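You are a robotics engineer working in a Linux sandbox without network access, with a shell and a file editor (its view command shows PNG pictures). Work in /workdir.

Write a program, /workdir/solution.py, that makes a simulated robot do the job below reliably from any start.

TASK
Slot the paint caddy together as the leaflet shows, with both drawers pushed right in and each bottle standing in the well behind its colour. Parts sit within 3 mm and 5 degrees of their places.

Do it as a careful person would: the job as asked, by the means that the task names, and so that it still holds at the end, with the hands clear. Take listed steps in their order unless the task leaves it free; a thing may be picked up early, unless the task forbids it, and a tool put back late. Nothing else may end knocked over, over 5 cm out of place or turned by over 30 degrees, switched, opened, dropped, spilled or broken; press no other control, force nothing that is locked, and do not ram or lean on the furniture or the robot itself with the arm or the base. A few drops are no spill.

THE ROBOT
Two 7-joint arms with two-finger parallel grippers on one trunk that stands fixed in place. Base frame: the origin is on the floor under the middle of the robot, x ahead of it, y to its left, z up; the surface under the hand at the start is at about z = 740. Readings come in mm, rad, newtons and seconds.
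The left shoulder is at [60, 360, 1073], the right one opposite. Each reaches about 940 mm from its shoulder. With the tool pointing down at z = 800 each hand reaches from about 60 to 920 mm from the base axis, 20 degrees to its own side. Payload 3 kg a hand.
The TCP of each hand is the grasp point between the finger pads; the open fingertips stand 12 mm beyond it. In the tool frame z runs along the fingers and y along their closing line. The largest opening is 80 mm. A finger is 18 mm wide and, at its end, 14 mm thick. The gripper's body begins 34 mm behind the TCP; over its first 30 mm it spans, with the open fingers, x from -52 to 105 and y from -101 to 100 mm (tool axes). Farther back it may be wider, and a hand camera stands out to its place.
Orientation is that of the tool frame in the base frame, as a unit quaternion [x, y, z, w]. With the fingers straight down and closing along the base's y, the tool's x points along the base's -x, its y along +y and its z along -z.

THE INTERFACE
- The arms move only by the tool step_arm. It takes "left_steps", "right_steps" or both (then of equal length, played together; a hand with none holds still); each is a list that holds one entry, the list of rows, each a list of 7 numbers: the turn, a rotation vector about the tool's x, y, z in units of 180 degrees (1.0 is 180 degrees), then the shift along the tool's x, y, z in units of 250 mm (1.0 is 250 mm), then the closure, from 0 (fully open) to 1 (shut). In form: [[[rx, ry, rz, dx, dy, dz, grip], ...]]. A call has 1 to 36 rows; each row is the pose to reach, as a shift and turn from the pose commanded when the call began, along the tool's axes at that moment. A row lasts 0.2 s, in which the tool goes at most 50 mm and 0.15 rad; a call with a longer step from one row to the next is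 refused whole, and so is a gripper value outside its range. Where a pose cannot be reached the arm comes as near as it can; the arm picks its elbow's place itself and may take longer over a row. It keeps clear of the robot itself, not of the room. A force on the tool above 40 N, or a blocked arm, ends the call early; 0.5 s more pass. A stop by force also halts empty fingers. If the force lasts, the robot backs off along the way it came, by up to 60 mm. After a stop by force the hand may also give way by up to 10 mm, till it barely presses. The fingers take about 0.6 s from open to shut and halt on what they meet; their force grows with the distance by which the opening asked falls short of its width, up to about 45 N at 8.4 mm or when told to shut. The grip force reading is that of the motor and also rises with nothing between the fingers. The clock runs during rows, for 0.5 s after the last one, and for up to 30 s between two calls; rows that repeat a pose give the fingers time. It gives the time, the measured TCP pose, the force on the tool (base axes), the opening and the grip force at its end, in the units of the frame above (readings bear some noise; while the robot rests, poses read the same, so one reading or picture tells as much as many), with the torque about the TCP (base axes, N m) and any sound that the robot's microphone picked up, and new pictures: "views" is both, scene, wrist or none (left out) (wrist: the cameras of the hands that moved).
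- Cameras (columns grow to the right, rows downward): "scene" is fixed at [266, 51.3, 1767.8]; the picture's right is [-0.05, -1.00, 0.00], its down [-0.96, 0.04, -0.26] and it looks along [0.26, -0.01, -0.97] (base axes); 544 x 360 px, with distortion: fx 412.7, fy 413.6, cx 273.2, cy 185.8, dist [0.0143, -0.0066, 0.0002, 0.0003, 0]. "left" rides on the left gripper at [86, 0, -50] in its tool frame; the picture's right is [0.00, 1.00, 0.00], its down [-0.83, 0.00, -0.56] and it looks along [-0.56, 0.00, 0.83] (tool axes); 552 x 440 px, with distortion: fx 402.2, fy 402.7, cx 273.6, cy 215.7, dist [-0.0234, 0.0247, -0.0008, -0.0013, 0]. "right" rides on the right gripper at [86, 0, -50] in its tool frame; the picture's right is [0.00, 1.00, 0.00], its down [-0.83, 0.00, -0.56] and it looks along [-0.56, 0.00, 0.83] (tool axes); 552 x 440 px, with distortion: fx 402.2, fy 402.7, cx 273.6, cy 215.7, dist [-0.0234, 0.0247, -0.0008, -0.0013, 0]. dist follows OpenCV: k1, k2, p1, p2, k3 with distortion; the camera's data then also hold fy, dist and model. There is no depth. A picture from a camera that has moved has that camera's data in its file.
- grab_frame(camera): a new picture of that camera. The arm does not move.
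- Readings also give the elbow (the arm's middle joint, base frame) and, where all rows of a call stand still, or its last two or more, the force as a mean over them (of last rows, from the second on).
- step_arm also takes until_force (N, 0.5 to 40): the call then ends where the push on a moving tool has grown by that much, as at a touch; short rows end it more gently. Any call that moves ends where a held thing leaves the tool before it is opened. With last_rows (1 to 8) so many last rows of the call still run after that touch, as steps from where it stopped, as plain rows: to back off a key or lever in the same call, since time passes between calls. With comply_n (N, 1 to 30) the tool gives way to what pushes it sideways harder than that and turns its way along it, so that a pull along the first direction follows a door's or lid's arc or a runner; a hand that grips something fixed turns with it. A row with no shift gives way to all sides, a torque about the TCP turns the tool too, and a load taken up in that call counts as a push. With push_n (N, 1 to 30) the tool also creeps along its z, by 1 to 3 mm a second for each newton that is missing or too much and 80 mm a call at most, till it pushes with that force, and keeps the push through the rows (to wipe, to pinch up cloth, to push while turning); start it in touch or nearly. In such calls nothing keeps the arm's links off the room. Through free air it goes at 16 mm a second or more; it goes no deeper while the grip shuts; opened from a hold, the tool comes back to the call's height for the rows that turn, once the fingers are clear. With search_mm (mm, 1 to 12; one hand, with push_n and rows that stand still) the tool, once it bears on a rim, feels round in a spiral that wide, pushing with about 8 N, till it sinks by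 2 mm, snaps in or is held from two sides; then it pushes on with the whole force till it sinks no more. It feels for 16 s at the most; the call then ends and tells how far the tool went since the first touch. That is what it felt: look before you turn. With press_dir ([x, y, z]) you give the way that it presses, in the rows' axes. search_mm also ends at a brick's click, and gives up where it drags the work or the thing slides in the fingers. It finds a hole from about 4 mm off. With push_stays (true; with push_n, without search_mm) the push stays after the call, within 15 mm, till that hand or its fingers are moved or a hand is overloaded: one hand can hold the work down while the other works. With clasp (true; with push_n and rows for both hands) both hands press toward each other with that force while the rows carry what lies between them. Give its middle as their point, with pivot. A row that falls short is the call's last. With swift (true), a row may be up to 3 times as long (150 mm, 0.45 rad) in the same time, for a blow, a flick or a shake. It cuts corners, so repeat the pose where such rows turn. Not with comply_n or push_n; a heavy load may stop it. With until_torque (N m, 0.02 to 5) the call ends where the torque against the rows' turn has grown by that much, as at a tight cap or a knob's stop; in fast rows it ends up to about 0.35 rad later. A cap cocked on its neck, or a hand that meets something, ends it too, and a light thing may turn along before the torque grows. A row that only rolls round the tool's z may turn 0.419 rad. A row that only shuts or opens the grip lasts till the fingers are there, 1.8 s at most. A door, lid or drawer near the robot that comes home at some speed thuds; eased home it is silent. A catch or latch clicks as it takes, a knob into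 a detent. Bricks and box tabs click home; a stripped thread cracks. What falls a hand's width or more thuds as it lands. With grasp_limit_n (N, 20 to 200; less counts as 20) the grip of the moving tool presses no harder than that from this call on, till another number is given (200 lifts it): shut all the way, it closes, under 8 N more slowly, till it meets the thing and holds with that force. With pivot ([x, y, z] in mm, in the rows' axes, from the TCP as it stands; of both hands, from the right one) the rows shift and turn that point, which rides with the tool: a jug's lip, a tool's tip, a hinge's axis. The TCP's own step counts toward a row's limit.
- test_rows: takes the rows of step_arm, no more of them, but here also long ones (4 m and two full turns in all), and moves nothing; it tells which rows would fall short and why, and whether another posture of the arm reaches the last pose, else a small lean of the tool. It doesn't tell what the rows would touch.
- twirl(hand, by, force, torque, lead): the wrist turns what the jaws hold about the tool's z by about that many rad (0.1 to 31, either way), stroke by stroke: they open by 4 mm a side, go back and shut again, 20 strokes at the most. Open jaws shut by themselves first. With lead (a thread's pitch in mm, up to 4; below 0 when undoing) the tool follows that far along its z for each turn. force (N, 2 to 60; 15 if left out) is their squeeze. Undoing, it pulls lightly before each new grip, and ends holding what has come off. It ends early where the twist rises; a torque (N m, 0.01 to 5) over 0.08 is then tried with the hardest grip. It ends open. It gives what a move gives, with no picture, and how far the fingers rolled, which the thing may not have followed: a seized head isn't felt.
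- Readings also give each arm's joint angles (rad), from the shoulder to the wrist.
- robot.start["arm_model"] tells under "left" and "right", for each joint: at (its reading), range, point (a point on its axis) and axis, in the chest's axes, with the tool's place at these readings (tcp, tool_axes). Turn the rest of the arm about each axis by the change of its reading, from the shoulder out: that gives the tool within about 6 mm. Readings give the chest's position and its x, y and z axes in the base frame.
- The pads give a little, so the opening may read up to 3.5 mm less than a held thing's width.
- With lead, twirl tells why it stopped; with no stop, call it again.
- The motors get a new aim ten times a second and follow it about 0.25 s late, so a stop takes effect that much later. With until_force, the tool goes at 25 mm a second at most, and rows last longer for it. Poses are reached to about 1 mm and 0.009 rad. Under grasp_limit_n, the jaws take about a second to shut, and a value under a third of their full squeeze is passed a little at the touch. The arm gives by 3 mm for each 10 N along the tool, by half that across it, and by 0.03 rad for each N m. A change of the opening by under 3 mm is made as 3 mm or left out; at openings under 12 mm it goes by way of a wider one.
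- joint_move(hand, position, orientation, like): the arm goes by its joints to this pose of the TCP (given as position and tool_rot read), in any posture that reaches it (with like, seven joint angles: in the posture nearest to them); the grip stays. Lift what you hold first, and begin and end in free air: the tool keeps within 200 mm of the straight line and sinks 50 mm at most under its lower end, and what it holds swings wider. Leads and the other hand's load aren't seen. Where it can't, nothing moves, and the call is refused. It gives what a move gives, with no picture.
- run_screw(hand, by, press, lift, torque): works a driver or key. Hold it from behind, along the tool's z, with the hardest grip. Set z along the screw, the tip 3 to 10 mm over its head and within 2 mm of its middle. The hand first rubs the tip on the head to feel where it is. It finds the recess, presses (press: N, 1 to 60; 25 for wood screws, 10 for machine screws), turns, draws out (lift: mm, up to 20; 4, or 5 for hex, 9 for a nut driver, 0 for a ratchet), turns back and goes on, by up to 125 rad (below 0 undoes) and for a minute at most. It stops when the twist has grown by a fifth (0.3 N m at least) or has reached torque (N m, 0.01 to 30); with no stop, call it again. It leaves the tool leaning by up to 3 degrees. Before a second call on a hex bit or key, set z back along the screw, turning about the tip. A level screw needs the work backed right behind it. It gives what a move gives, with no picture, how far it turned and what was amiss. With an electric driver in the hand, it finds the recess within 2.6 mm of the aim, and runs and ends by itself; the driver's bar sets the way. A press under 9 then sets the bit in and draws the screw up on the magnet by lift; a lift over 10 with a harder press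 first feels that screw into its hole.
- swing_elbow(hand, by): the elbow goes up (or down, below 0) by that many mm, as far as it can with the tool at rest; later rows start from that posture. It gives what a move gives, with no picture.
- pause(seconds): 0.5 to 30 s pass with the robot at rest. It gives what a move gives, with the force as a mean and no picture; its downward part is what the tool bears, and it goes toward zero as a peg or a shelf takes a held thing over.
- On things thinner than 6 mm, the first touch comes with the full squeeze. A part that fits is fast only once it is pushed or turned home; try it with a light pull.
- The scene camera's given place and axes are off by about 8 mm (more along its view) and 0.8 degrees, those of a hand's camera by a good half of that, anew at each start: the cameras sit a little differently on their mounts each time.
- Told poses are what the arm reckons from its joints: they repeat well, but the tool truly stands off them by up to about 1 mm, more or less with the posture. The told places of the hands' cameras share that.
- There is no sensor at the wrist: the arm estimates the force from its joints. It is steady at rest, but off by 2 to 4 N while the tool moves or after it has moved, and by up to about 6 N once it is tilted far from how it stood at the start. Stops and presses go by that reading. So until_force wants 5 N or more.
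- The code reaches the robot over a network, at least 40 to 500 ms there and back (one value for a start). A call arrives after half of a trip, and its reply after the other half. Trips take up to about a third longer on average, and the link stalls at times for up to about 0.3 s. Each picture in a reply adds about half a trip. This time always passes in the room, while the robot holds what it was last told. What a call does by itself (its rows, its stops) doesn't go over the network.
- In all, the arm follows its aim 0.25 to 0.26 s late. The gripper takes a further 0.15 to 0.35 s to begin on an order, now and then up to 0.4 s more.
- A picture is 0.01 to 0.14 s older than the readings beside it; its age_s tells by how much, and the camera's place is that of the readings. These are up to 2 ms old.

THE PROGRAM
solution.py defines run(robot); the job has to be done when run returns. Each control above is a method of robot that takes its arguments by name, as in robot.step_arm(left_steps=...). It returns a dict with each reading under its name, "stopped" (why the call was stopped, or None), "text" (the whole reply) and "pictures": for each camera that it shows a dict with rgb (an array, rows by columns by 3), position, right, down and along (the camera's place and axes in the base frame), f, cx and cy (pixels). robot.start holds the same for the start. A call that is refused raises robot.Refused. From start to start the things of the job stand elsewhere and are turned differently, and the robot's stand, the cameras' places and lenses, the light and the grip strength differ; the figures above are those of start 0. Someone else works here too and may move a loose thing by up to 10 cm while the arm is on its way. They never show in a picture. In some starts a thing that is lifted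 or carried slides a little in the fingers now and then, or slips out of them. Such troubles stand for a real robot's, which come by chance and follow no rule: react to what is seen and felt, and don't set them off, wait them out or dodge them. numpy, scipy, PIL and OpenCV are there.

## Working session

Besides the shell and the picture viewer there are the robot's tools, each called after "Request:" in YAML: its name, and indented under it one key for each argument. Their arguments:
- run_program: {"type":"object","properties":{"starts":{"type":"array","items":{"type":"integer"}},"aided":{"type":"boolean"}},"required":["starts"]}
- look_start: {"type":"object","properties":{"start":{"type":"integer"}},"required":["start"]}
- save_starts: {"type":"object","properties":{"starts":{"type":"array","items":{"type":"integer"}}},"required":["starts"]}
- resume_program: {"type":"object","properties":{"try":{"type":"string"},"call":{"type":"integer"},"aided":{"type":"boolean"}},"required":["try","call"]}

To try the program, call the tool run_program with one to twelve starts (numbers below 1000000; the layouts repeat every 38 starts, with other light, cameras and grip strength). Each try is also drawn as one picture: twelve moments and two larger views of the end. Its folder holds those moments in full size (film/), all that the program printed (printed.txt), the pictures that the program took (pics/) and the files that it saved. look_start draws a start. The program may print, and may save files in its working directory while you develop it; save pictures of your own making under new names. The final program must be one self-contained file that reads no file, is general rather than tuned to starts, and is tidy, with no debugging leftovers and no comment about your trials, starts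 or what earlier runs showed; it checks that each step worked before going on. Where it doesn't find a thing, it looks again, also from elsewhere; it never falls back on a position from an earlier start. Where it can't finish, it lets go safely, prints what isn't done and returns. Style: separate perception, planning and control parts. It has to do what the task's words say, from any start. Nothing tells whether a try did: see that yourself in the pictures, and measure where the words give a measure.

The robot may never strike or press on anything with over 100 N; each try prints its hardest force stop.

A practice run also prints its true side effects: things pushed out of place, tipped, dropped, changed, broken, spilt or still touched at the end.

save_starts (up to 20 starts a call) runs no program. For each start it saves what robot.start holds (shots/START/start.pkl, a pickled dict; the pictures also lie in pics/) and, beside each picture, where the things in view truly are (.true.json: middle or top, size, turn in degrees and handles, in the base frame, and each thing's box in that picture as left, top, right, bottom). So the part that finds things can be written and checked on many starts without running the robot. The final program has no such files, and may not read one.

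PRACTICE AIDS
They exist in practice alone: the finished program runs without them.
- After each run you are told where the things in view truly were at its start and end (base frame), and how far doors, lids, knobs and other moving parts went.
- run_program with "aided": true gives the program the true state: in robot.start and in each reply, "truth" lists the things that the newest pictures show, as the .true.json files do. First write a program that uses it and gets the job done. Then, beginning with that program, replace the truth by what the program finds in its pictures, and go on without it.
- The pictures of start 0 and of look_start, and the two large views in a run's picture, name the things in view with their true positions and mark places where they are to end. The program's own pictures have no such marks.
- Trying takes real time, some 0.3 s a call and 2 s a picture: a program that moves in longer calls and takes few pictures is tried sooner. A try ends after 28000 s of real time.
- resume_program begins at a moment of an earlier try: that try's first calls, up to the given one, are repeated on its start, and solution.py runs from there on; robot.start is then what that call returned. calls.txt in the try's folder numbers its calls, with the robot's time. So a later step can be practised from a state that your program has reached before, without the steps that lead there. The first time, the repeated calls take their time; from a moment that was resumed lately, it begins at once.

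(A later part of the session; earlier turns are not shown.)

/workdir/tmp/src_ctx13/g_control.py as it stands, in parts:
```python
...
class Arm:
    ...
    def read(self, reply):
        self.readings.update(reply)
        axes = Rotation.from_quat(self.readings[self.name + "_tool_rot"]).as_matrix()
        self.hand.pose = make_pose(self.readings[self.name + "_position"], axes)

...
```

Request:
resume_program:
  try: "048_start500023"
  call: 119
  aided: true

```text
start 500023: the program ran to its end; ended at 772 s after 258 calls; force stops 0; side effects: none; picture: runs/052_start500023/film.png
truly, at the start (base frame, mm): slotted caddy base middle [700.0, -13.0, 748.0], turned -120.0 degrees; short upright panel middle [552.0, 228.0, 778.0], turned -96.0 degrees; short upright panel middle [594.0, 224.0, 778.0], turned -96.0 degrees; short upright panel middle [636.0, 220.0, 778.0], turned -96.0 degrees; long back panel middle [678.0, 216.0, 778.0], turned -96.0 degrees; caddy top middle [739.0, -313.0, 751.0], turned 102.0 degrees; small caddy drawer middle [548.0, -186.0, 761.0], turned -168.0 degrees; small caddy drawer middle [565.0, -279.0, 761.0], turned -71.0 degrees; sealed red wash middle [748.0, 124.0, 779.0], turned 172.0 degrees; sealed green wash middle [577.0, -68.0, 779.0], turned -131.0 degrees; sealed blue wash middle [799.0, -138.0, 779.0], turned -73.0 degrees; panel holder middle [615.0, 222.0, 748.0], turned -96.0 degrees; clamp bar middle [680.0, 425.0, 745.0], turned -87.0 degrees; pink mould half middle [580.0, 460.0, 749.0], turned -97.0 degrees; sealed casting stone tub middle [950.0, 305.0, 813.0], turned -98.0 degrees
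truly, at the end (base frame, mm): slotted caddy base middle [462.0, 103.0, 748.0], turned -45.0 degrees; short upright panel middle [460.0, 100.0, 778.0], turned 45.0 degrees; short upright panel middle [507.0, 54.0, 778.0], turned -135.0 degrees; short upright panel middle [413.0, 146.0, 778.0], turned 45.0 degrees; long back panel middle [486.0, 126.0, 778.0], turned 135.0 degrees; caddy top middle [463.0, 103.0, 811.0], turned -45.0 degrees; small caddy drawer middle [437.0, 123.0, 777.0], turned -45.0 degrees; small caddy drawer middle [484.0, 77.0, 777.0], turned -45.0 degrees; sealed red wash middle [433.0, 127.0, 848.0], turned 126.0 degrees; sealed green wash middle [461.0, 100.0, 848.0], turned -171.0 degrees; sealed blue wash middle [487.0, 74.0, 848.0], turned -89.0 degrees; pink mould half middle [580.0, 460.0, 749.0], turned -97.0 degrees; model barrel middle [475.0, -665.0, 752.0], turned -90.0 degrees; figurine middle [565.0, -655.0, 753.0], turned -75.0 degrees; clamp bar middle [680.0, 425.0, 745.0], turned -87.0 degrees; brown box left front ear middle [464.0, -765.0, 741.0], turned to -0.0 degrees (shut 90.0, open 0.0)
truly, parts that move: brown box left front ear turns from 90 (shut) to 0 (open) degrees: -0 at the start, -0 to -0 on the way, -0 at the end
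test: the back panel has swung round in the fingers
second drawer: the drawer has slipped out of the fingers
The caddy is put together.
```

```bash
cd /workdir && cat src/*.py > solution.py && python -m py_compile solution.py && awk 'length>120' solution.py | wc -l && (python -m pyflakes solution.py 2>&1 | head) ; python - <<'E'
import ast,re,collections
s=open('/workdir/solution.py').read()
t=ast.parse(s)
defs=set()
for n in ast.walk(t):
    if isinstance(n,(ast.FunctionDef,ast.ClassDef)): defs.add(n.name)
for n in t.body:
    if isinstance(n,ast.Assign):
        for x in n.targets:
            for y in ast.walk(x):
                if isinstance(y,ast.Name): defs.add(y.id)
    if isinstance(n,(ast.Import,ast.ImportFrom)):
        for a in n.names: defs.add((a.asname or a.name).split('.')[0])
c=collections.Counter(re.findall(r'\w+',s))
print([d for d in defs if c[d]<2])
print(re.findall(r'.*(?:open\(|truth|pickle|imwrite|debug|TODO).*',s))
E
grep -n "print(" solution.py; cat src/g_control.py
```

```text
0
python3.13: No module named pyflakes
[]
[]
2649:            print(f"{name}: {setback}")
2680:        print("Not done: " + ", ".join(left) if left else "The caddy is put together.")
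# ======================================================================================
# Control
# ======================================================================================

class Setback(Exception):
    """A step has not worked. The job takes stock and tries it again."""


class Arm:
    """One arm with its gripper and camera. A part that it holds is seated in its hand."""

    def __init__(self, robot, name, readings):
        self.robot, self.name, self.readings = robot, name, readings
        chest = make_pose(readings["chest position"], np.transpose(readings["chest axes"]))
        self.reach = Reach(readings["arm_model"][name], chest)
        self.mount = Mount()
        self.hand = Thing(name + " hand", None)
        self.read({})
        self.aim, self.asked_opening, self.grasp = self.pose, OPEN, None
        self.fell_short = False
        self.unsure = False  # whether the held part seems not to sit in the fingers as it is thought to
        self.rest = tool_pose((400, 480 * self.reach.side, 1080), 0.0)

    def read(self, reply):
        self.readings.update(reply)
        axes = Rotation.from_quat(self.readings[self.name + "_tool_rot"]).as_matrix()
        self.hand.pose = make_pose(self.readings[self.name + "_position"], axes)

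    @property
    def pose(self):
        return self.hand.pose

    @property
    def opening(self):
        return self.readings[self.name + "_grip_width"]

    @property
    def held(self):
        return self.hand.children[0] if self.hand.children else None

    @property
    def hold(self):
        """The grasp as the part now sits in the fingers, with the opening that it takes to let go."""
        return replace(self.grasp, pose=inv(self.held.local), opening=min(self.grasp.width + 12, OPEN))

    @property
    def at_rest(self):
        return gap(self.pose, self.rest)[0] < 10

    @property
    def joints(self):
        return self.readings[self.name + "_joint angles"]

    @property
    def wound(self):
        """How far the upper arm is turned about itself; with the elbow up this is small."""
        return abs(self.joints[2])

    @property
    def tangled(self):
        """Whether straight moves have run a joint to its end or soon will, as with a wrist that has flipped over."""
        return self.fell_short or self.wound > np.pi / 2 or abs(self.joints[4]) > np.pi / 2 and self.joints[5] < -0.15

    def boxes(self):
        """Boxes round the hand and what it holds, in the tool's axes."""
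        loads = [carry(thing.local, thing.shape.corners) for thing in self.hand.children]
        return np.array([*hand_boxes(self.opening), *([load.min(0), load.max(0)] for load in loads)])

    def view_of(self, reply):
        return View(reply["pictures"][self.name], self.mount, self.pose, self.opening)

    def command(self, control, **arguments):
        try:
            reply = control(**arguments)
        except self.robot.Refused as refusal:
            raise Setback(f"the robot refused an order for the {self.name} hand: {refusal}") from refusal
        self.read(reply)
        return reply

    def look(self):
        return self.view_of(self.command(self.robot.grab_frame, camera=self.name))

    def raise_elbow(self):
        """From move to move the elbow drifts to the side, till a joint comes to its end. Bring it back up."""
        if self.wound > 0.4:
            self.command(self.robot.swing_elbow, hand=self.name, by=200)

    def unwind(self):
        """Rise as well as the joints allow, and high above the table go back by the joints to the posture of rest."""
        for _ in range(8):
            if (rise := self.rest[2, 3] - self.pose[2, 3]) > 25:
                self.follow(self.reach.line(self.aim, self.reach.within(shift(z=rise) @ self.aim), STEADY))
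        if self.pose[2, 3] < self.rest[2, 3] - 80:
            raise Setback(f"the {self.name} hand does not get up")
        self.command(self.robot.joint_move, hand=self.name, position=self.rest[:3, 3].tolist(),
                     orientation=Rotation.from_matrix(self.rest[:3, :3]).as_quat().tolist(),
                     like=self.readings["arm_model"][self.name]["at"])
        self.aim, self.fell_short = self.pose, False

    def follow(self, poses, **options):
        """Run through the poses, one to a row. Returns False if the robot stopped on the way."""
        for first in range(0, len(poses), 36):
            batch = poses[first:first + 36]
            steps = inv(self.aim) @ np.array(batch)
            closure = 1 - self.asked_opening / OPEN
            rows = [[*map(float, (*twist(step) / np.pi, *step[:3, 3] / 250, closure))] for step in steps]
            reply = self.command(self.robot.step_arm, **{self.name + "_steps": [rows]}, **options)
            # The commanded pose is not told; it is reckoned from the rows and drawn toward the readings.
            error = inv(batch[-1]) @ self.pose
            astray = reply["stopped"] or np.linalg.norm(error[:3, 3]) > 3 or np.linalg.norm(twist(error)) > 0.025
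            self.aim = self.pose if astray else batch[-1] @ nudge(0.2 * np.r_[error[:3, 3], twist(error)])
            if self.held and not self.has_hold():
                raise Setback(f"the {self.held.name} has slipped out of the fingers")
            if reply["stopped"]:
                return False
        return True

    def move(self, *waypoints, pace=FAST):
        """Move in straight lines through free air, with a halt at each corner."""
        for way in (waypoints, waypoints[-1:]):
            legs = [leg for leg in zip((self.aim, *way), way) if change(*leg) > 0.1]
            if not self.follow([pose for leg in legs for pose in (*self.reach.line(*leg, pace), leg[1])]):
                break
            distance, angle = gap(self.pose, way[-1])
            if distance < 6 and angle < 0.06:
                return
            self.raise_elbow()
        else:
            self.fell_short = True
        raise Setback(f"the {self.name} hand did not get where it was sent")

    def settle(self, target, tolerance):
        """Get the held part as near to a pose as the joints' friction allows, by a few small corrections."""
        for _ in range(5):
            if misfit(self.held, target) < tolerance:
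                break
            error = inv(self.pose) @ self.tool_for(target)
            self.move(self.aim @ nudge(0.6 * np.r_[error[:3, 3], twist(error)]), pace=GENTLE)

    def tool_for(self, target):
        """The tool's pose that puts the held part at the target."""
        return target @ inv(self.held.local)

    def feel(self, *waypoints, force=8.0):
        """Move slowly through the waypoints till something resists. Returns whether it got to the last."""
        legs = zip((self.aim, *waypoints), waypoints)
        return self.follow([pose for leg in legs for pose in self.reach.line(*leg, (4.0, 0.03))], until_force=force)

    def set_opening(self, opening):
        opening = float(np.clip(opening, 0, OPEN))
        if opening != self.asked_opening:
            self.asked_opening = opening
            self.follow([self.aim] * 2)

    def close_on(self, grasp):
        """Shut the fingers. Returns whether they hold something of the width expected."""
        self.set_opening(0)
        return grasp.width - 4 < self.opening < grasp.width + 2.5

    def take(self, thing, grasp):
        """Note that the fingers have closed on a part: the pads centre it and set it square between them."""
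        error = inv(grasp.pose) @ inv(thing.pose) @ self.pose
        thing.seat(self.hand, inv(grasp.pose @ nudge(np.r_[error[:3, 3], twist(error)] * (1, 0, 1, 0, 1, 0))))
        self.grasp, self.unsure = grasp, False

    def has_hold(self):
        return self.opening > self.grasp.width - 4

    def let_go(self):
        opening = self.hold.opening
        self.held.unseat()
        self.set_opening(opening)
```

```bash
cd /workdir && sed -n 1,400p src/h_job.py
```

```text
# ======================================================================================
# The job
# ======================================================================================

SURVEY = {"right": ((440, -320, -20), (690, -320, -15), (690, -50, -15)),
          "left": ((440, 240, -20), (690, 240, -15), (440, -30, -20))}  # x, y and pitch of the tool
PLAY = {"panel": 0.8, "top": 0.7, "bottle": 0.9, "drawer": 0.5}  # how well a part must be lined up
ATTEMPTS = 8


class Scout:
    """Moving the hands about the table, and looking with their cameras."""

    def __init__(self, robot):
        readings = dict(robot.start)
        self.arms = [Arm(robot, name, readings) for name in ("right", "left")]
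        self.first_views = [arm.view_of(robot.start) for arm in self.arms]
        self.world = World()
        self.sought = set()  # parts that have been looked for in vain

    def other(self, arm):
        return self.arms[arm is self.arms[0]]

    def go(self, arm, pose):
        obstacles = self.world.obstacles() + [marker(self.other(arm).pose, self.other(arm).boxes())]
        if arm.tangled:
            arm.unwind()
        arm.raise_elbow()
        arm.move(*plan_travel(arm.reach, arm.aim, pose, arm.boxes(), obstacles), pace=STEADY if arm.held else FAST)

    def withdraw(self, arm):
        if not arm.at_rest:
            self.go(arm, arm.rest)
            if arm.wound > 0.2:
                arm.unwind()

    def travel(self, arm, pose):
        """Take a hand to a pose, with the other one out of the way."""
        self.withdraw(self.other(arm))
        self.go(arm, pose)

    def above(self, arm, pose):
        """The pose, raised till the hand and its load are well clear of what stands there."""
        return arm.reach.within(raised(pose, arm.boxes(), max(TRAVEL_LEVEL, self.world.skyline(pose[:3, 3])) + 15))

    def lift(self, arm):
        arm.move(self.above(arm, arm.aim), pace=STEADY)

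    def look(self, arm, around=True):
        """Take a picture and bring the held part, and all around it, up to date. Returns it and the things seen."""
        view = arm.look()
        if arm.held:
            arm.unsure = self.world.track_held(view, arm.held) is False
        return view, self.world.observe(view) if around else []

    def expect(self, arm, thing):
        """Look at a thing; it counts as missing unless it is seen."""
        if thing not in self.look(arm)[1] and not thing.fallen:
            self.world.lose(thing)

    def need(self, *things):
        for thing in things:
            if thing.root() in self.world.missing:
                raise Setback(f"the {thing.root().name} is not to be seen")

    def view_point(self, point, distance, heading, pitch=rad(-15)):
        """Go to look at a point with the hand that suits; heading gives the wanted yaw for an arm."""
        arms = [arm for arm in self.arms if arm.held] or self.arms
        plans = [plan_view(arm, self.world, point, distance, heading(arm), pitch) for arm in arms]
        best = np.argmin([cost + 0.5 * arm.at_rest for arm, (_, cost) in zip(arms, plans)])
        if np.isinf(plans[best][1]):
            raise Setback("there is no place to look from")
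        if not arms[best].held:
            arms[best].set_opening(OPEN)
        self.travel(arms[best], plans[best][0])
        return self.look(arms[best])

    def survey(self, offset=0.0):
        """Look over the whole table from above. Returns the views."""
        views = []
        for arm in self.arms:
            arm.set_opening(OPEN)
            for x, y, pitch in SURVEY[arm.name]:
                self.travel(arm, tool_pose((x, y + offset, TABLE + 325), 0.0, rad(pitch)))
                views.append(arm.look())
        return views

    def calibrate(self, arm, views):
        """Add views of a wooden part from several sides, till they agree on how the camera sits on a hand."""
        world = self.world
        for _ in range(4):
            world.discover(views[::-1], [thing for thing in world.missing if thing.shape is not BOTTLE])
            wooden = [thing.pose[:3, 3] for thing in world.standing()] or [np.array([600, 0, TABLE])]
            point = min(wooden, key=lambda p: np.linalg.norm(p[:2] - (560, 100 * arm.reach.side)))
            for yaw, pitch in ((80, -10), (0, -25), (-40, 10), (-100, -10)):
                heading = arm.reach.azimuth(point) + arm.reach.side * rad(yaw)
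                pose, cost = plan_view(arm, world, point, 300, heading, rad(pitch))
                if np.isfinite(cost):
                    self.travel(arm, pose)
                    views.append(arm.look())
            own = [view for view in views if view.mount is arm.mount]
            if len(set(world.calibrate(own)) & set(own[-4:])) >= 3:
                return
            for thing in world.standing():
                world.lose(thing)
        raise Setback(f"the views of the {arm.name} camera do not agree")

    def get_bearings(self):
        """Find all parts, learn how the cameras sit on the hands and map the free table."""
        world = self.world
        views = self.first_views + self.survey()
        detect_leaflet(views, world.leaflet)
        for arm in self.arms[::-1]:
            self.calibrate(arm, views)
        world.discover(views[::-1], list(world.missing))
        detect_leaflet(views, world.leaflet)
        world.map_mat(views)

    def look_round(self, thing, point):
        """Search the table round a point from three sides, for a missing part and for what it has knocked."""
        world, point, views = self.world, np.clip(point, (300, -540, TABLE), (930, 540, TABLE)), []
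        for yaw in rad((0, 70, -70)):
            views.append(self.view_point(point, 330, lambda arm: arm.reach.azimuth(point) + yaw)[0])
            world.discover(views[-1:], [thing])
        if thing not in world.missing and False in [world.track(view, thing, NUDGED) for view in views]:
            world.lose(thing)
        for first_round in (True, False):
            for other in world.missing[::-1]:
                if other is thing or np.linalg.norm(other.pose[:2, 3] - point[:2]) < 150:
                    world.search_fallen(views, other, point)
            for panel in list(world.holder.children) if first_round else []:
                verdicts = [world.is_seated(view, panel) for view in views]
                if verdicts.count(False) > verdicts.count(True):
                    world.lose(panel)
        if thing.shape is DRAWER and thing.fallen and thing not in world.missing:
            # Only a close look tells a drawer's open side from its bottom.
            for side in thing.pose[:3, 2] * [[1], [-1]]:
                self.view_point(carry(thing.pose, 21 * Z), 170, lambda _: np.arctan2(side[1], side[0]), 0.0)

    def find_missing(self):
        """Look for what is not where it was: first round there, then all over the table."""
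        world, searched = self.world, set(self.sought)
        while nearby := [thing for thing in world.missing if thing not in searched and thing.pose[:2, 3].any()]:
            searched.add(nearby[0])
            self.look_round(nearby[0], nearby[0].pose[:3, 3])
        for offset in (50, -50):
            if set(world.missing) - self.sought and not any(arm.held for arm in self.arms):
                views, wanted = self.survey(offset), list(world.missing)
                for view in views:
                    world.observe(view)
                world.discover(views, list(world.missing))
                for thing in wanted:
                    if thing in world.missing:
                        self.look_round(thing, likeliest_spot(views, thing, world.scene(), world.room))
                    else:
                        self.look_round(thing, thing.pose[:3, 3])
        self.sought = set(world.missing)


class Handler(Scout):
    """Taking parts, moving them and putting them down."""

    def __init__(self, robot):
        super().__init__(robot)
        self.pushes = Counter()
        self.hard_to_place = None  # a held part that has not been got back to a resting place

    def grip(self, arm, thing, grasp):
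        """Close the fingers on a part, after a look from above it and another one from round it."""
        world, root, planned, boxes = self.world, thing.root(), thing.pose, hand_boxes(grasp.opening)
        arm.set_opening(grasp.opening)
        self.travel(arm, self.above(arm, backed_off(planned @ grasp.pose, 30)))
        self.expect(arm, root)
        target = thing.pose @ grasp.pose
        if root in world.missing or change(planned, thing.pose) > 12:
            raise Setback(f"the {thing.name} has been moved")
        if separation(target[None], boxes, world.obstacles(thing)).min() < -1:
            raise Setback(f"something is in the way of the {thing.name}")
        near = backed_off(target, 30)
        arm.move(raised(near, boxes), pace=STEADY)
        if arm.feel(near, target, force=12):
            self.look(arm)
            if root in world.missing or change(target, thing.pose @ grasp.pose) > 7:
                raise Setback(f"the {thing.name} has been moved")
            if arm.close_on(grasp):
                return
        world.lose(root if root is world.base else thing)
        raise Setback(f"the fingers did not get hold of the {thing.name}")

    def pick(self, thing, plan):
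        """Take a part up, and pass it to the other hand if that is the plan. Returns the last leg of the plan."""
        as_taken = inv(thing.pose) @ plan.source  # to the alike pose that suits, or to where the fingers will tip it
        self.grip(plan.arm, thing, replace(plan.grasp, pose=as_taken @ plan.grasp.pose))
        thing.pose, self.hard_to_place = thing.pose @ as_taken, None
        plan.arm.take(thing, plan.grasp)
        plan.arm.move(backed_off(plan.arm.aim, 12), pace=GENTLE)
        self.lift(plan.arm)
        if plan.onward:
            self.hand_over(plan)
        return plan.legs()[-1]

    def hand_over(self, plan):
        giver, taker, grasp, thing = plan.arm, plan.onward.arm, plan.onward.grasp, plan.arm.held
        self.travel(giver, plan.goal @ plan.grasp.pose)
        self.look(giver, around=False)
        flip = inv(plan.goal) @ plan.onward.source
        taker.set_opening(grasp.opening)
        self.go(taker, thing.pose @ flip @ grasp.pose @ shift(z=-STAND_OFF))
        for distance in (60, 42):
            taker.move(thing.pose @ flip @ grasp.pose @ shift(z=-distance), pace=STEADY)
            self.world.track_held(taker.look(), thing)
        target = thing.pose @ flip @ grasp.pose
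        taker.feel(target @ shift(z=-42), target, force=10)
        taken = gap(taker.pose, target)[0] < 6 and giver.has_hold() and taker.close_on(grasp)
        if taken:
            thing.pose = thing.pose @ flip
            taker.take(thing, grasp)
        freed = giver if taken else taker
        freed.set_opening((plan.grasp if taken else grasp).opening)
        freed.move(freed.aim @ shift(z=-STAND_OFF), pace=STEADY)
        self.withdraw(freed)
        if not taken:
            raise Setback(f"the other hand did not get hold of the {thing.name}")
        self.look(taker, around=False)

    def regrip(self, arm):
        """Stand the held panel on the mat, let it settle between the fingers and take it afresh."""
        panel, grasp = arm.held, arm.grasp
        spots, costs = free_spots(self.world, panel, ())
        goal, cost = best_goal(arm, self.world, panel, grasp, shift(z=PANEL_HEIGHT / 2 + TAB) @ spots, costs)
        if cost > BLOCKED:
            raise Setback(f"there is no place to stand the {panel.name}")
        panel.pose = hanging(arm.pose, panel.pose)  # on the way there, allow for the worst
        tool = goal @ grasp.pose
        self.travel(arm, self.above(arm, tool))
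        arm.feel(shift(z=-4) @ tool, force=15)
        if arm.pose[2, 3] > tool[2, 3] + 25:  # it hangs too steeply to be pressed level, and may have slid far
            self.lower(arm, arm.aim)
            raise Setback(f"the {panel.name} has swung round in the fingers")
        goal = shift(*(arm.pose - tool)[:2, 3]) @ goal
        arm.set_opening(grasp.width + 5)
        for _ in range(2):  # as the arm springs back, the first move is only a rough one
            arm.feel(goal @ grasp.pose)
        arm.set_opening(0)
        panel.pose = goal
        arm.take(panel, grasp)
        self.lift(arm)

    def hover(self, arm, frame, place, vantage):
        """Carry the held part to above its place, and see the frame from there, wherever it has got to.

        Returns the place, turned about if the part has come to sit in the fingers in a way that needs that.
        """
        planned, sought, regripped, turning = None, False, False, np.arange(len(arm.held.shape.symmetry)) > 0
        for _ in range(6):
            # The camera sees a held panel edge on, too poorly to place one that has swung.
            swung = gap(arm.hold.pose, arm.grasp.pose)[1] > rad(7) or arm.unsure and not regripped
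            if swung and arm.held.shape.kind == "panel":
                self.regrip(arm)
                planned, regripped = None, True
            # The last bit of the way down is felt, so the hand need not be clear there.
            goal, cost = best_goal(arm, self.world, arm.held, arm.hold, [frame.pose @ shift(z=2) @ place], turning)
            place, tool = shift(z=-2) @ inv(frame.pose) @ goal, arm.tool_for(goal)
            if np.isinf(cost) or separation(tool[None], hand_boxes(arm.hold.opening), self.world.obstacles()).min() < 0:
                break
            if planned is not None and change(planned, tool) < 12:
                return place
            planned = tool
            for stand in (vantage, shift(z=100) @ vantage @ vantage):
                self.travel(arm, self.above(arm, arm.tool_for(frame.pose @ stand @ place)))
                if frame in self.look(arm)[1] or change(planned, arm.tool_for(frame.pose @ place)) > 12:
                    break
            else:
                if not sought:  # a leaning hand may look past a frame that is there
                    self.world.lose(frame)
            if frame in self.world.missing:
                planned, sought = None, True
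                self.find_missing()
                self.need(frame)
        raise Setback(f"the way to the place of the {arm.held.name} is not free")

    def line_up(self, arm, frame, place):
        """Hold a part just short of its place in a frame. Returns False if a picture there shows it to be far off."""
        tolerance = PLAY[arm.held.shape.kind]
        for _ in range(4):
            target = frame.pose @ place
            arm.move(arm.tool_for(target), pace=GENTLE)
            arm.settle(target, tolerance)
            self.look(arm, around=arm.held.shape is not TOP)
            self.need(frame)
            if misfit(arm.held, frame.pose @ place) < tolerance + 0.3:
                return True
            if change(arm.held.pose, frame.pose @ place) > 10:
                return False
        arm.settle(frame.pose @ place, tolerance)
        return True

    def slot_in(self, arm, frame, place):
        """Lower the held part into its slots or its well, and let go once it is down."""
        thing = arm.held
        depth = BLOCK - PLATE if thing.shape is BOTTLE else TAB
        ahead = unit((place @ inv(thing.local))[:3, 0] * (1, 1, 0))
        # The top would hide the frame from the camera, and the back panel would graze the short ones on its way down.
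        vantage = shift(*{TOP: -55 * ahead, BACK_PANEL: 6 * Y}.get(thing.shape, 0 * Y))
        for error in (0, 0, 1.2, -1.2, 0):
            place = self.hover(arm, frame, place, vantage)
            ready = shift(*error * ahead + (depth + 5) * Z) @ place
            near = (vantage if thing.shape is BACK_PANEL else shift(z=4)) @ ready
            if not arm.feel(arm.tool_for(frame.pose @ near), force=12):
                arm.unsure = True
            elif self.line_up(arm, frame, ready):
                level = (frame.pose @ place)[2, 3]
                arm.feel(shift(z=level - thing.pose[2, 3] - 0.5) @ arm.aim)
                if thing.pose[2, 3] - level < depth / 2:
                    arm.let_go()
                    thing.seat(frame, place)
                    self.lift(arm)
                    return self.confirm(self.look(arm)[0], thing)
            arm.move(shift(z=6) @ arm.aim, pace=GENTLE)
        raise Setback(f"the {thing.name} does not go in")

    def confirm(self, view, thing):
        """Go on counting a part as seated only if this view, or else one from another side, shows it in its place."""
        sides = iter(yaw_of(thing.parent.pose) + rad((90, 50, 130)))
        while not self.world.is_seated(view, thing):
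            if (side := next(sides, None)) is None:
                self.world.lose(thing)
                raise Setback(f"the {thing.name} is not in its place")
            view, _ = self.view_point(thing.pose[:3, 3], 230, lambda _: side)

    def lower(self, arm, tool):
        """Lower the hand toward a pose till its load rests, and let go of it."""
        thing = arm.held
        if arm.feel(shift(z=15) @ tool, force=12):
            arm.feel(shift(z=-6) @ tool)
        arm.let_go()
        self.lift(arm)
        self.world.lose(thing)
        self.look(arm)

    def set_down(self, arm, goal):
        """Carry the held part to a spot on the table and leave it there."""
        self.travel(arm, self.above(arm, arm.tool_for(goal)))
        self.look(arm)
        if separation(goal[None], arm.held.shape.boxes, self.world.obstacles()).min() < 0:
            raise Setback(f"the place for the {arm.held.name} is no longer free")
        self.lower(arm, arm.tool_for(goal))

    def put_down(self, arm, goal):
        """Leave the held part at one of its resting places."""
        thing, holder = arm.held, self.world.holder
        if thing.shape.kind == "panel":
            places = alike(self.world.empty_places(thing, holder), thing.shape).reshape(-1, 4, 4)
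            self.slot_in(arm, holder, min(places, key=lambda place: change(holder.pose @ place, goal)))
        else:
            self.set_down(arm, goal)

    def put_away(self, arm):
        """Get rid of the held part: to a resting place, or if that fails, to any free spot."""
        thing, second_try = arm.held, arm.held is self.hard_to_place
        self.hard_to_place = thing
        goal, cost = best_goal(arm, self.world, thing, arm.hold, *resting_places(self.arms, self.world, thing))
        if cost < BLOCKED + 2 and not second_try:
            self.put_down(arm, goal)
        else:
            self.set_down(arm, plan_laying_down(arm, self.world))

    def clear_way(self, boxes_at, ignoring, depth=0):
        """Park the first loose part that is in the way of these boxes at these poses. Returns whether one was."""
        world = self.world
        obstacles = world.obstacles(*ignoring)
        in_way = [thing for boxes, poses in boxes_at for thing in blockers(world, np.array(poses), boxes, obstacles)]
        in_way = [thing for thing in in_way if world.is_loose(thing)]
        if in_way:
            keep_out = [marker(pose, boxes) for boxes, poses in boxes_at for pose in poses]
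            self.park(in_way[0], plan_parking(self.arms, world, in_way[0], keep_out), depth + 1)
        return bool(in_way)

    def is_blocked(self, thing, plan, depth=0):
        if plan.arm is None or depth > 3:
            raise Setback(f"there is no way to take the {thing.name}")
        hands = [(hand_boxes(leg.grasp.opening), [leg.source @ leg.grasp.pose, leg.goal @ leg.grasp.pose])
                 for leg in plan.legs()]
        return self.clear_way(hands, [thing], depth)

    def park(self, thing, plan, depth=0):
        """Carry out a plan that ends at a resting place, or else do the first thing that clears its way."""
        if not self.is_blocked(thing, plan, depth):
            last = self.pick(thing, plan)
            self.put_down(last.arm, last.goal)

    def push(self, things, onward):
        """Push one of the things to where the next step gets cheapest. Returns whether there was a way."""
        world = self.world
        plans = [(plan_drag(self.arms, world, thing, partial(onward, thing)), thing)
                 for thing in things if self.pushes[thing] < ATTEMPTS]
        drag, thing = min(plans, key=lambda plan: plan[0].cost, default=(Drag(np.inf), None))
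        if drag.arm is None:
```

```bash
cd /workdir && sed -n 400,740p src/h_job.py
```

```text
        if drag.arm is None:
            return False
        arm, planned = drag.arm, thing.pose
        shifts = [shift(*drag.way * share) for share in (0, 0.3, 0.65, 1)]
        swept = [(hand_boxes(drag.opening), shifts @ drag.start), (thing.shape.boxes, shifts[1:] @ planned)]
        if self.clear_way(swept, thing.family()):
            return True
        self.pushes[thing] += 1
        arm.set_opening(drag.opening)
        self.travel(arm, self.above(arm, drag.start))
        self.expect(arm, thing)
        if thing in world.missing or change(planned, thing.pose) > 12:
            raise Setback(f"the {thing.name} has been moved")
        start, direction = shift(*(thing.pose - planned)[:2, 3]) @ drag.start, unit(drag.way)
        if arm.feel(start, force=10):
            arm.feel(shift(*drag.way + HOOK_GAP * direction) @ start, force=20)
            thing.pose = shift(*max((arm.pose - start)[:3, 3] @ direction - HOOK_GAP, 0) * direction) @ thing.pose
            arm.move(shift(*-4 * direction) @ arm.aim, pace=GENTLE)
        self.lift(arm)
        if thing.fallen:
            world.lose(thing)
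        else:
            self.expect(arm, thing)
        return True

    def slide(self, handle, plan, room=()):
        """Slide what a panel stands in by that panel, or else park a part in the way. Returns whether it slid."""
        carrier, arm = handle.parent, plan.arm
        hands = plan.path @ handle.local @ plan.grasp.pose
        swept = [(carrier.shape.boxes + [[-4], [4]], plan.path[2:]), (hand_boxes(plan.grasp.opening), hands), *room]
        if self.clear_way(swept, carrier.family()):
            return False
        self.grip(arm, handle, plan.grasp)
        hold, grip = inv(plan.path[0]) @ shift(z=0.7) @ arm.aim, inv(carrier.pose) @ arm.pose
        arm.follow([pose for leg in zip(plan.path, plan.path[1:]) for pose in arm.reach.line(*(leg @ hold), (15, 0.1))])
        carrier.pose = arm.pose @ inv(grip)
        arm.set_opening(plan.grasp.opening)
        self.lift(arm)
        self.expect(arm, carrier)
        return True

    def take_stock(self):
        """Find what is missing, and stand up what has fallen as far as that can be done now."""
        world = self.world
        for _ in range(12):
            self.find_missing()
            fallen = [thing for thing in world.standing() if thing.fallen]
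            plans = [(plan_rescue(self.arms, world, thing), thing) for thing in fallen]
            plan, thing = min(plans, key=lambda pair: pair[0].cost, default=(Transfer(np.inf), None))
            hemming_in = world.base in world.standing() and any(is_near(t, world.base.family(), 50) for t in fallen)
            if plan.arm is not None:
                self.park(thing, plan)
            elif not self.push(fallen + [world.base] * hemming_in, partial(rescue_cost, self.arms, world, fallen)):
                return

    def bring_holder_near(self):
        """Slide the holder a little, if one of its panels is hard to reach where it stands. Returns whether it slid."""
        world, holder = self.world, self.world.holder
        for _ in range(6):
            self.take_stock()
            self.need(holder)
            sites, costs = holder_sites(self.arms, world)
            plans = [(plan_slide(self.arms, world, panel, sites, costs), panel) for panel in holder.children]
            (plan, handle), before = min(plans, key=lambda pair: pair[0].cost), holder.pose
            if plan.arm is None:
                break
            if self.slide(handle, plan):
                world.holder_shift += (holder.pose - before)[:3, 3]
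                return True
        return False

    def fetch(self, things, places, costs=0.0):
        """Pick up one of the things so that it suits one of the places in the base. Returns the arm and the place."""
        world = self.world

        def direct(thing):
            goals = world.base.pose @ np.array(places)
            return plan_transfers(self.arms, world, thing, [thing.pose], goals, FITTING_GRASPS[thing.shape], costs)[0]

        def by_stages(thing):
            if not world.is_loose(thing):
                return Transfer(np.inf)
            return plan_parking(self.arms, world, thing, goals=world.base.pose @ np.array(places))

        def after_push(thing, was_away, _):
            # Where no single push makes the part fetchable, one that brings it nearer will do for now.
            gain = was_away - remoteness(self.arms, thing)
            return min(direct(thing).cost, by_stages(thing).cost + 4, 40 - gain / 5 if gain > 10 else np.inf)

        for _ in range(10):
            self.take_stock()
            self.need(world.base)
            ready = [t for t in things if t in world.scene() and not t.fallen and t.parent is not world.base]
            if not ready:
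                raise Setback(f"no {things[0].name} is ready to be taken")
            thing, plan = min(((thing, direct(thing)) for thing in ready), key=lambda pair: pair[1].cost)
            staged = by_stages(thing) if plan.cost > 5 else Transfer(np.inf)
            if staged.cost + 2 < plan.cost:
                self.park(thing, staged)
            elif plan.arm is None:
                movable = [thing, world.base] if world.is_loose(thing) else [world.base]
                slid = thing.parent is world.holder and self.bring_holder_near()
                if not slid and not self.push(movable, partial(after_push, thing, remoteness(self.arms, thing))):
                    raise Setback(f"the {thing.name} is out of reach")
            elif not self.is_blocked(thing, plan):
                place = inv(world.base.pose) @ plan.goal
                return self.pick(thing, plan).arm, place
        raise Setback(f"the way to the {things[0].name} does not get free")

    def recover(self):
        """After a setback: put away what is still held, open the hands and raise them."""
        self.sought = set()
        for arm in sorted(self.arms, key=lambda arm: arm.held is not None):
            if arm.held and not arm.has_hold():
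                self.world.lose(arm.held)
            if arm.held:
                self.lift(arm)
                self.put_away(arm)
            elif arm.asked_opening == 0:
                arm.set_opening(arm.opening + 16)
            if lowest(arm.aim, arm.boxes()) < TRAVEL_LEVEL:
                arm.move(backed_off(arm.aim, 30), pace=GENTLE)
            self.lift(arm)


@dataclass
class Step:
    """A step of the job. Unless the table shows whether it is done, it is done once it has gone through."""
    name: str
    action: object
    done: bool = None
    vital: bool = False  # whether the later steps build on it


class Job(Handler):
    """The leaflet's steps, each with its checks."""

    def __init__(self, robot):
        super().__init__(robot)
        self.once_done, self.tries = set(), Counter()

    def site_base(self):
        """Slide the base, by a panel that stands in it, to where both hands can work on it from the front."""
        world, base = self.world, self.world.base
        for _ in range(10):
            self.take_stock()
            self.need(base)
            plan = plan_slide(self.arms, world, base.children[0], *base_sites(self.arms, world))
            world.site = base.pose if plan.arm is None else plan.path[-1]
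            if plan.arm is None or self.slide(base.children[0], plan, room=[(WORK_SPACE, [world.site])]):
                return

    def make_room(self):
        """Set aside the parts that the growing caddy would hem in."""
        world = self.world
        for thing in world.standing():
            if world.is_loose(thing) and thing not in world.missing and is_hemmed_in(self.arms, world, thing):
                plan = plan_parking(self.arms, world, thing)
                if plan.arm is not None:
                    self.park(thing, plan)

    def fit_part(self, things):
        base = self.world.base
        places = self.world.empty_places(things[0], base)
        arm, place = self.fetch(things, places, [abs(place[0, 3]) / 130 for place in places])
        self.slot_in(arm, base, place)

    def enter_drawer(self):
        """Carry a drawer to an empty opening and slide it in as far as the fingers can go with it. Returns it."""
        world, base = self.world, self.world.base
        openings = [place @ DRAWER_OUT for place in world.empty_places(world.drawers[0], base)]
        arm, place = self.fetch(world.drawers, openings)
        drawer, place = arm.held, place @ inv(DRAWER_OUT)
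        ways = {side: arm.tool_for(base.pose @ place @ drawer_way(side, 1)) for side in (1, -1)}
        easier = min(ways, key=lambda side: arm.reach.strain(ways[side]).max())
        for side, height in ((easier, 1), (-easier, 1), (easier, 0.3), (-easier, 1.7)):
            first, *way = place @ drawer_way(side, height)
            self.hover(arm, base, place @ DRAWER_OUT, vantage=shift(0, 25, 110))
            high, low, level = (arm.tool_for(base.pose @ shift(0, -8, z) @ first) for z in (110, 40, 0))
            arm.move(high, low, pace=STEADY)
            if not (arm.feel(level, force=12) and self.line_up(arm, base, first)):
                arm.move(base.pose @ shift(y=-8) @ inv(base.pose) @ arm.aim, pace=GENTLE)
                continue
            before, hold = base.pose, inv(base.pose @ first) @ arm.aim
            # A drawer that catches does not stop the hand: it shoves the caddy along.
            went = arm.feel(*(before @ np.array(way) @ hold)) and base in world.observe(arm.look())
            if went and (inv(before) @ base.pose)[1, 3] < 3 and arm.feel(before @ place @ DRAWER_LET_GO @ hold):
                arm.let_go()
                drawer.seat(base, place @ DRAWER_LET_GO @ shift(z=-1))
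                arm.move(before @ shift(y=-8) @ inv(before) @ arm.aim, pace=GENTLE)
                self.lift(arm)
                return drawer
            arm.move(before @ place @ shift(0, -86, height) @ hold, pace=GENTLE)
        raise Setback("the drawer does not go in")

    def push_home(self, drawer):
        """Push a drawer right in with the shut fingers."""
        base, x = self.world.base, drawer.local[0, 3]
        stroke = np.array([pushing_pose(x, DRAWER_Y - 33 + y) for y in (-42, 3)])
        for _ in range(5):
            self.take_stock()
            self.need(base)
            if not self.clear_way([(hand_boxes(0), base.pose @ stroke)], base.family()):
                break
        arm = min(self.arms, key=lambda a: a.reach.strain(base.pose @ stroke).max() + 2 * a.at_rest)
        arm.set_opening(0)
        self.travel(arm, raised(base.pose @ stroke[0], arm.boxes(), TRAVEL_LEVEL + 50))
        self.look(arm)
        self.need(base)
        start, end = base.pose @ stroke
        arm.move(raised(start, arm.boxes()), pace=STEADY)
        if arm.feel(start, force=12):
            arm.feel(end, force=12)
            arm.move(start, pace=GENTLE)
        self.lift(arm)
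        drawer.local = shift(x, DRAWER_Y, BASE_HEIGHT)

    def view_front(self):
        base = self.world.base
        point, heading = carry(base.pose, (0, -30, 45)), yaw_of(base.pose) + np.pi / 2
        view, seen = self.view_point(point, 230, lambda _: heading, rad(5))
        if base not in seen:
            self.world.lose(base)
            self.need(base)
        return view

    def check_drawer(self, view, drawer):
        front = drawer_front(view, self.world.base, drawer.local[0, 3])
        if front is None or front < DRAWER_Y - 33 - 2.7:
            drawer.local = drawer.local @ shift(y=-20)
            raise Setback("the drawer is not right in")

    def fit_drawer(self):
        entered = [d for d in self.world.drawers if d.parent is self.world.base and d.local[1, 3] < DRAWER_Y - 1]
        drawer = entered[0] if entered else self.enter_drawer()
        self.push_home(drawer)
        self.check_drawer(self.view_front(), drawer)

    def fit_bottle(self, bottle):
        for _ in range(3):
            if self.world.well_colours() is None:
                self.view_front()
        if self.world.well_colours() is None:
            raise Setback("the colours before the wells are not clear")
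        self.fit_part([bottle])

    def inspect(self):
        """Look the caddy over once more; what is not in its place becomes a step to do again."""
        view = self.view_front()
        for part in list(self.world.base.children):
            if part.shape is DRAWER:
                self.check_drawer(view, part)
            elif part.shape is BOTTLE:
                self.confirm(view, part)

    def review(self):
        """After a setback: free the hands, see to what is astray, and see that no panel has been knocked out."""
        self.recover()
        self.take_stock()
        if self.world.base.children and self.world.top.parent is not self.world.base:
            view = self.view_front()
            for panel in list(self.world.base.children):
                self.confirm(view, panel)

    def steps_left(self):
        """The steps that are still to do, in the leaflet's order."""
        world, once_done = self.world, self.once_done
        fitted = Counter(t.shape for t in world.base.children if t.shape is not DRAWER or t.local[1, 3] > DRAWER_Y - 1)
        sited = fitted[TOP] or world.site is not None and misfit(world.base, world.site) < 25
        short_panel = partial(self.fit_part, world.short_panels)
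        steps = [Step("survey of the table", self.get_bearings, vital=True),
                 Step("placing of the holder", self.bring_holder_near),
                 Step("first short panel", short_panel, fitted[SHORT_PANEL] > 0, vital=True),
                 Step("placing of the base", self.site_base, sited),
                 Step("clearing round the base", self.make_room),
                 Step("second short panel", short_panel, fitted[SHORT_PANEL] > 1, vital=True),
                 Step("third short panel", short_panel, fitted[SHORT_PANEL] > 2, vital=True),
                 Step("back panel", partial(self.fit_part, [world.back_panel]), fitted[BACK_PANEL], vital=True),
                 Step("top", partial(self.fit_part, [world.top]), fitted[TOP], vital=True),
                 Step("first drawer", self.fit_drawer, fitted[DRAWER] > 0),
                 Step("second drawer", self.fit_drawer, fitted[DRAWER] > 1),
                 *(Step(b.name, partial(self.fit_bottle, b), b.parent is world.base) for b in world.bottles[::-1]),
                 Step("last check", self.inspect)]
        return [step for step in steps if not (step.name in once_done if step.done is None else step.done)]

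    def next_step(self):
        """The first step left that is still worth a try, unless it builds on one that has been given up."""
        for step in self.steps_left():
            if self.tries[step.name] < ATTEMPTS:
                return step
            if step.vital:
                break
        return None

    def attempt(self, name, action):
        """Returns whether the action went through."""
        try:
            action()
        except Setback as setback:
            print(f"{name}: {setback}")
            return False
        return True

    def wind_up(self):
        """Leave nothing in the hands, and take them clear of the table."""
        for _ in range(3):
            if self.attempt("putting away", self.recover):
                break
        for arm in self.arms:
            if arm.held:
                on_table = shift(z=TABLE - lowest(arm.aim, arm.boxes())) @ arm.aim
                self.attempt("letting go", partial(self.lower, arm, on_table))
            for _ in range(2):
                self.attempt("withdrawing", partial(self.withdraw, arm))

    def run(self):
        in_order, fewest_left = True, np.inf
        while step := self.next_step():
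            if not in_order:
                in_order = self.attempt(step.name, self.review)
                self.tries[step.name] += not in_order
            else:
                in_order = self.attempt(step.name, step.action)
                self.tries[step.name] += 1
                self.once_done |= {step.name} if in_order else set()
            if len(self.steps_left()) < fewest_left:
                # What has been given up may work now that the table has changed.
                fewest_left, self.tries = len(self.steps_left()), Counter()
        self.wind_up()
        left = [step.name for step in self.steps_left()]
        print("Not done: " + ", ".join(left) if left else "The caddy is put together.")


def run(robot):
    Job(robot).run()
```

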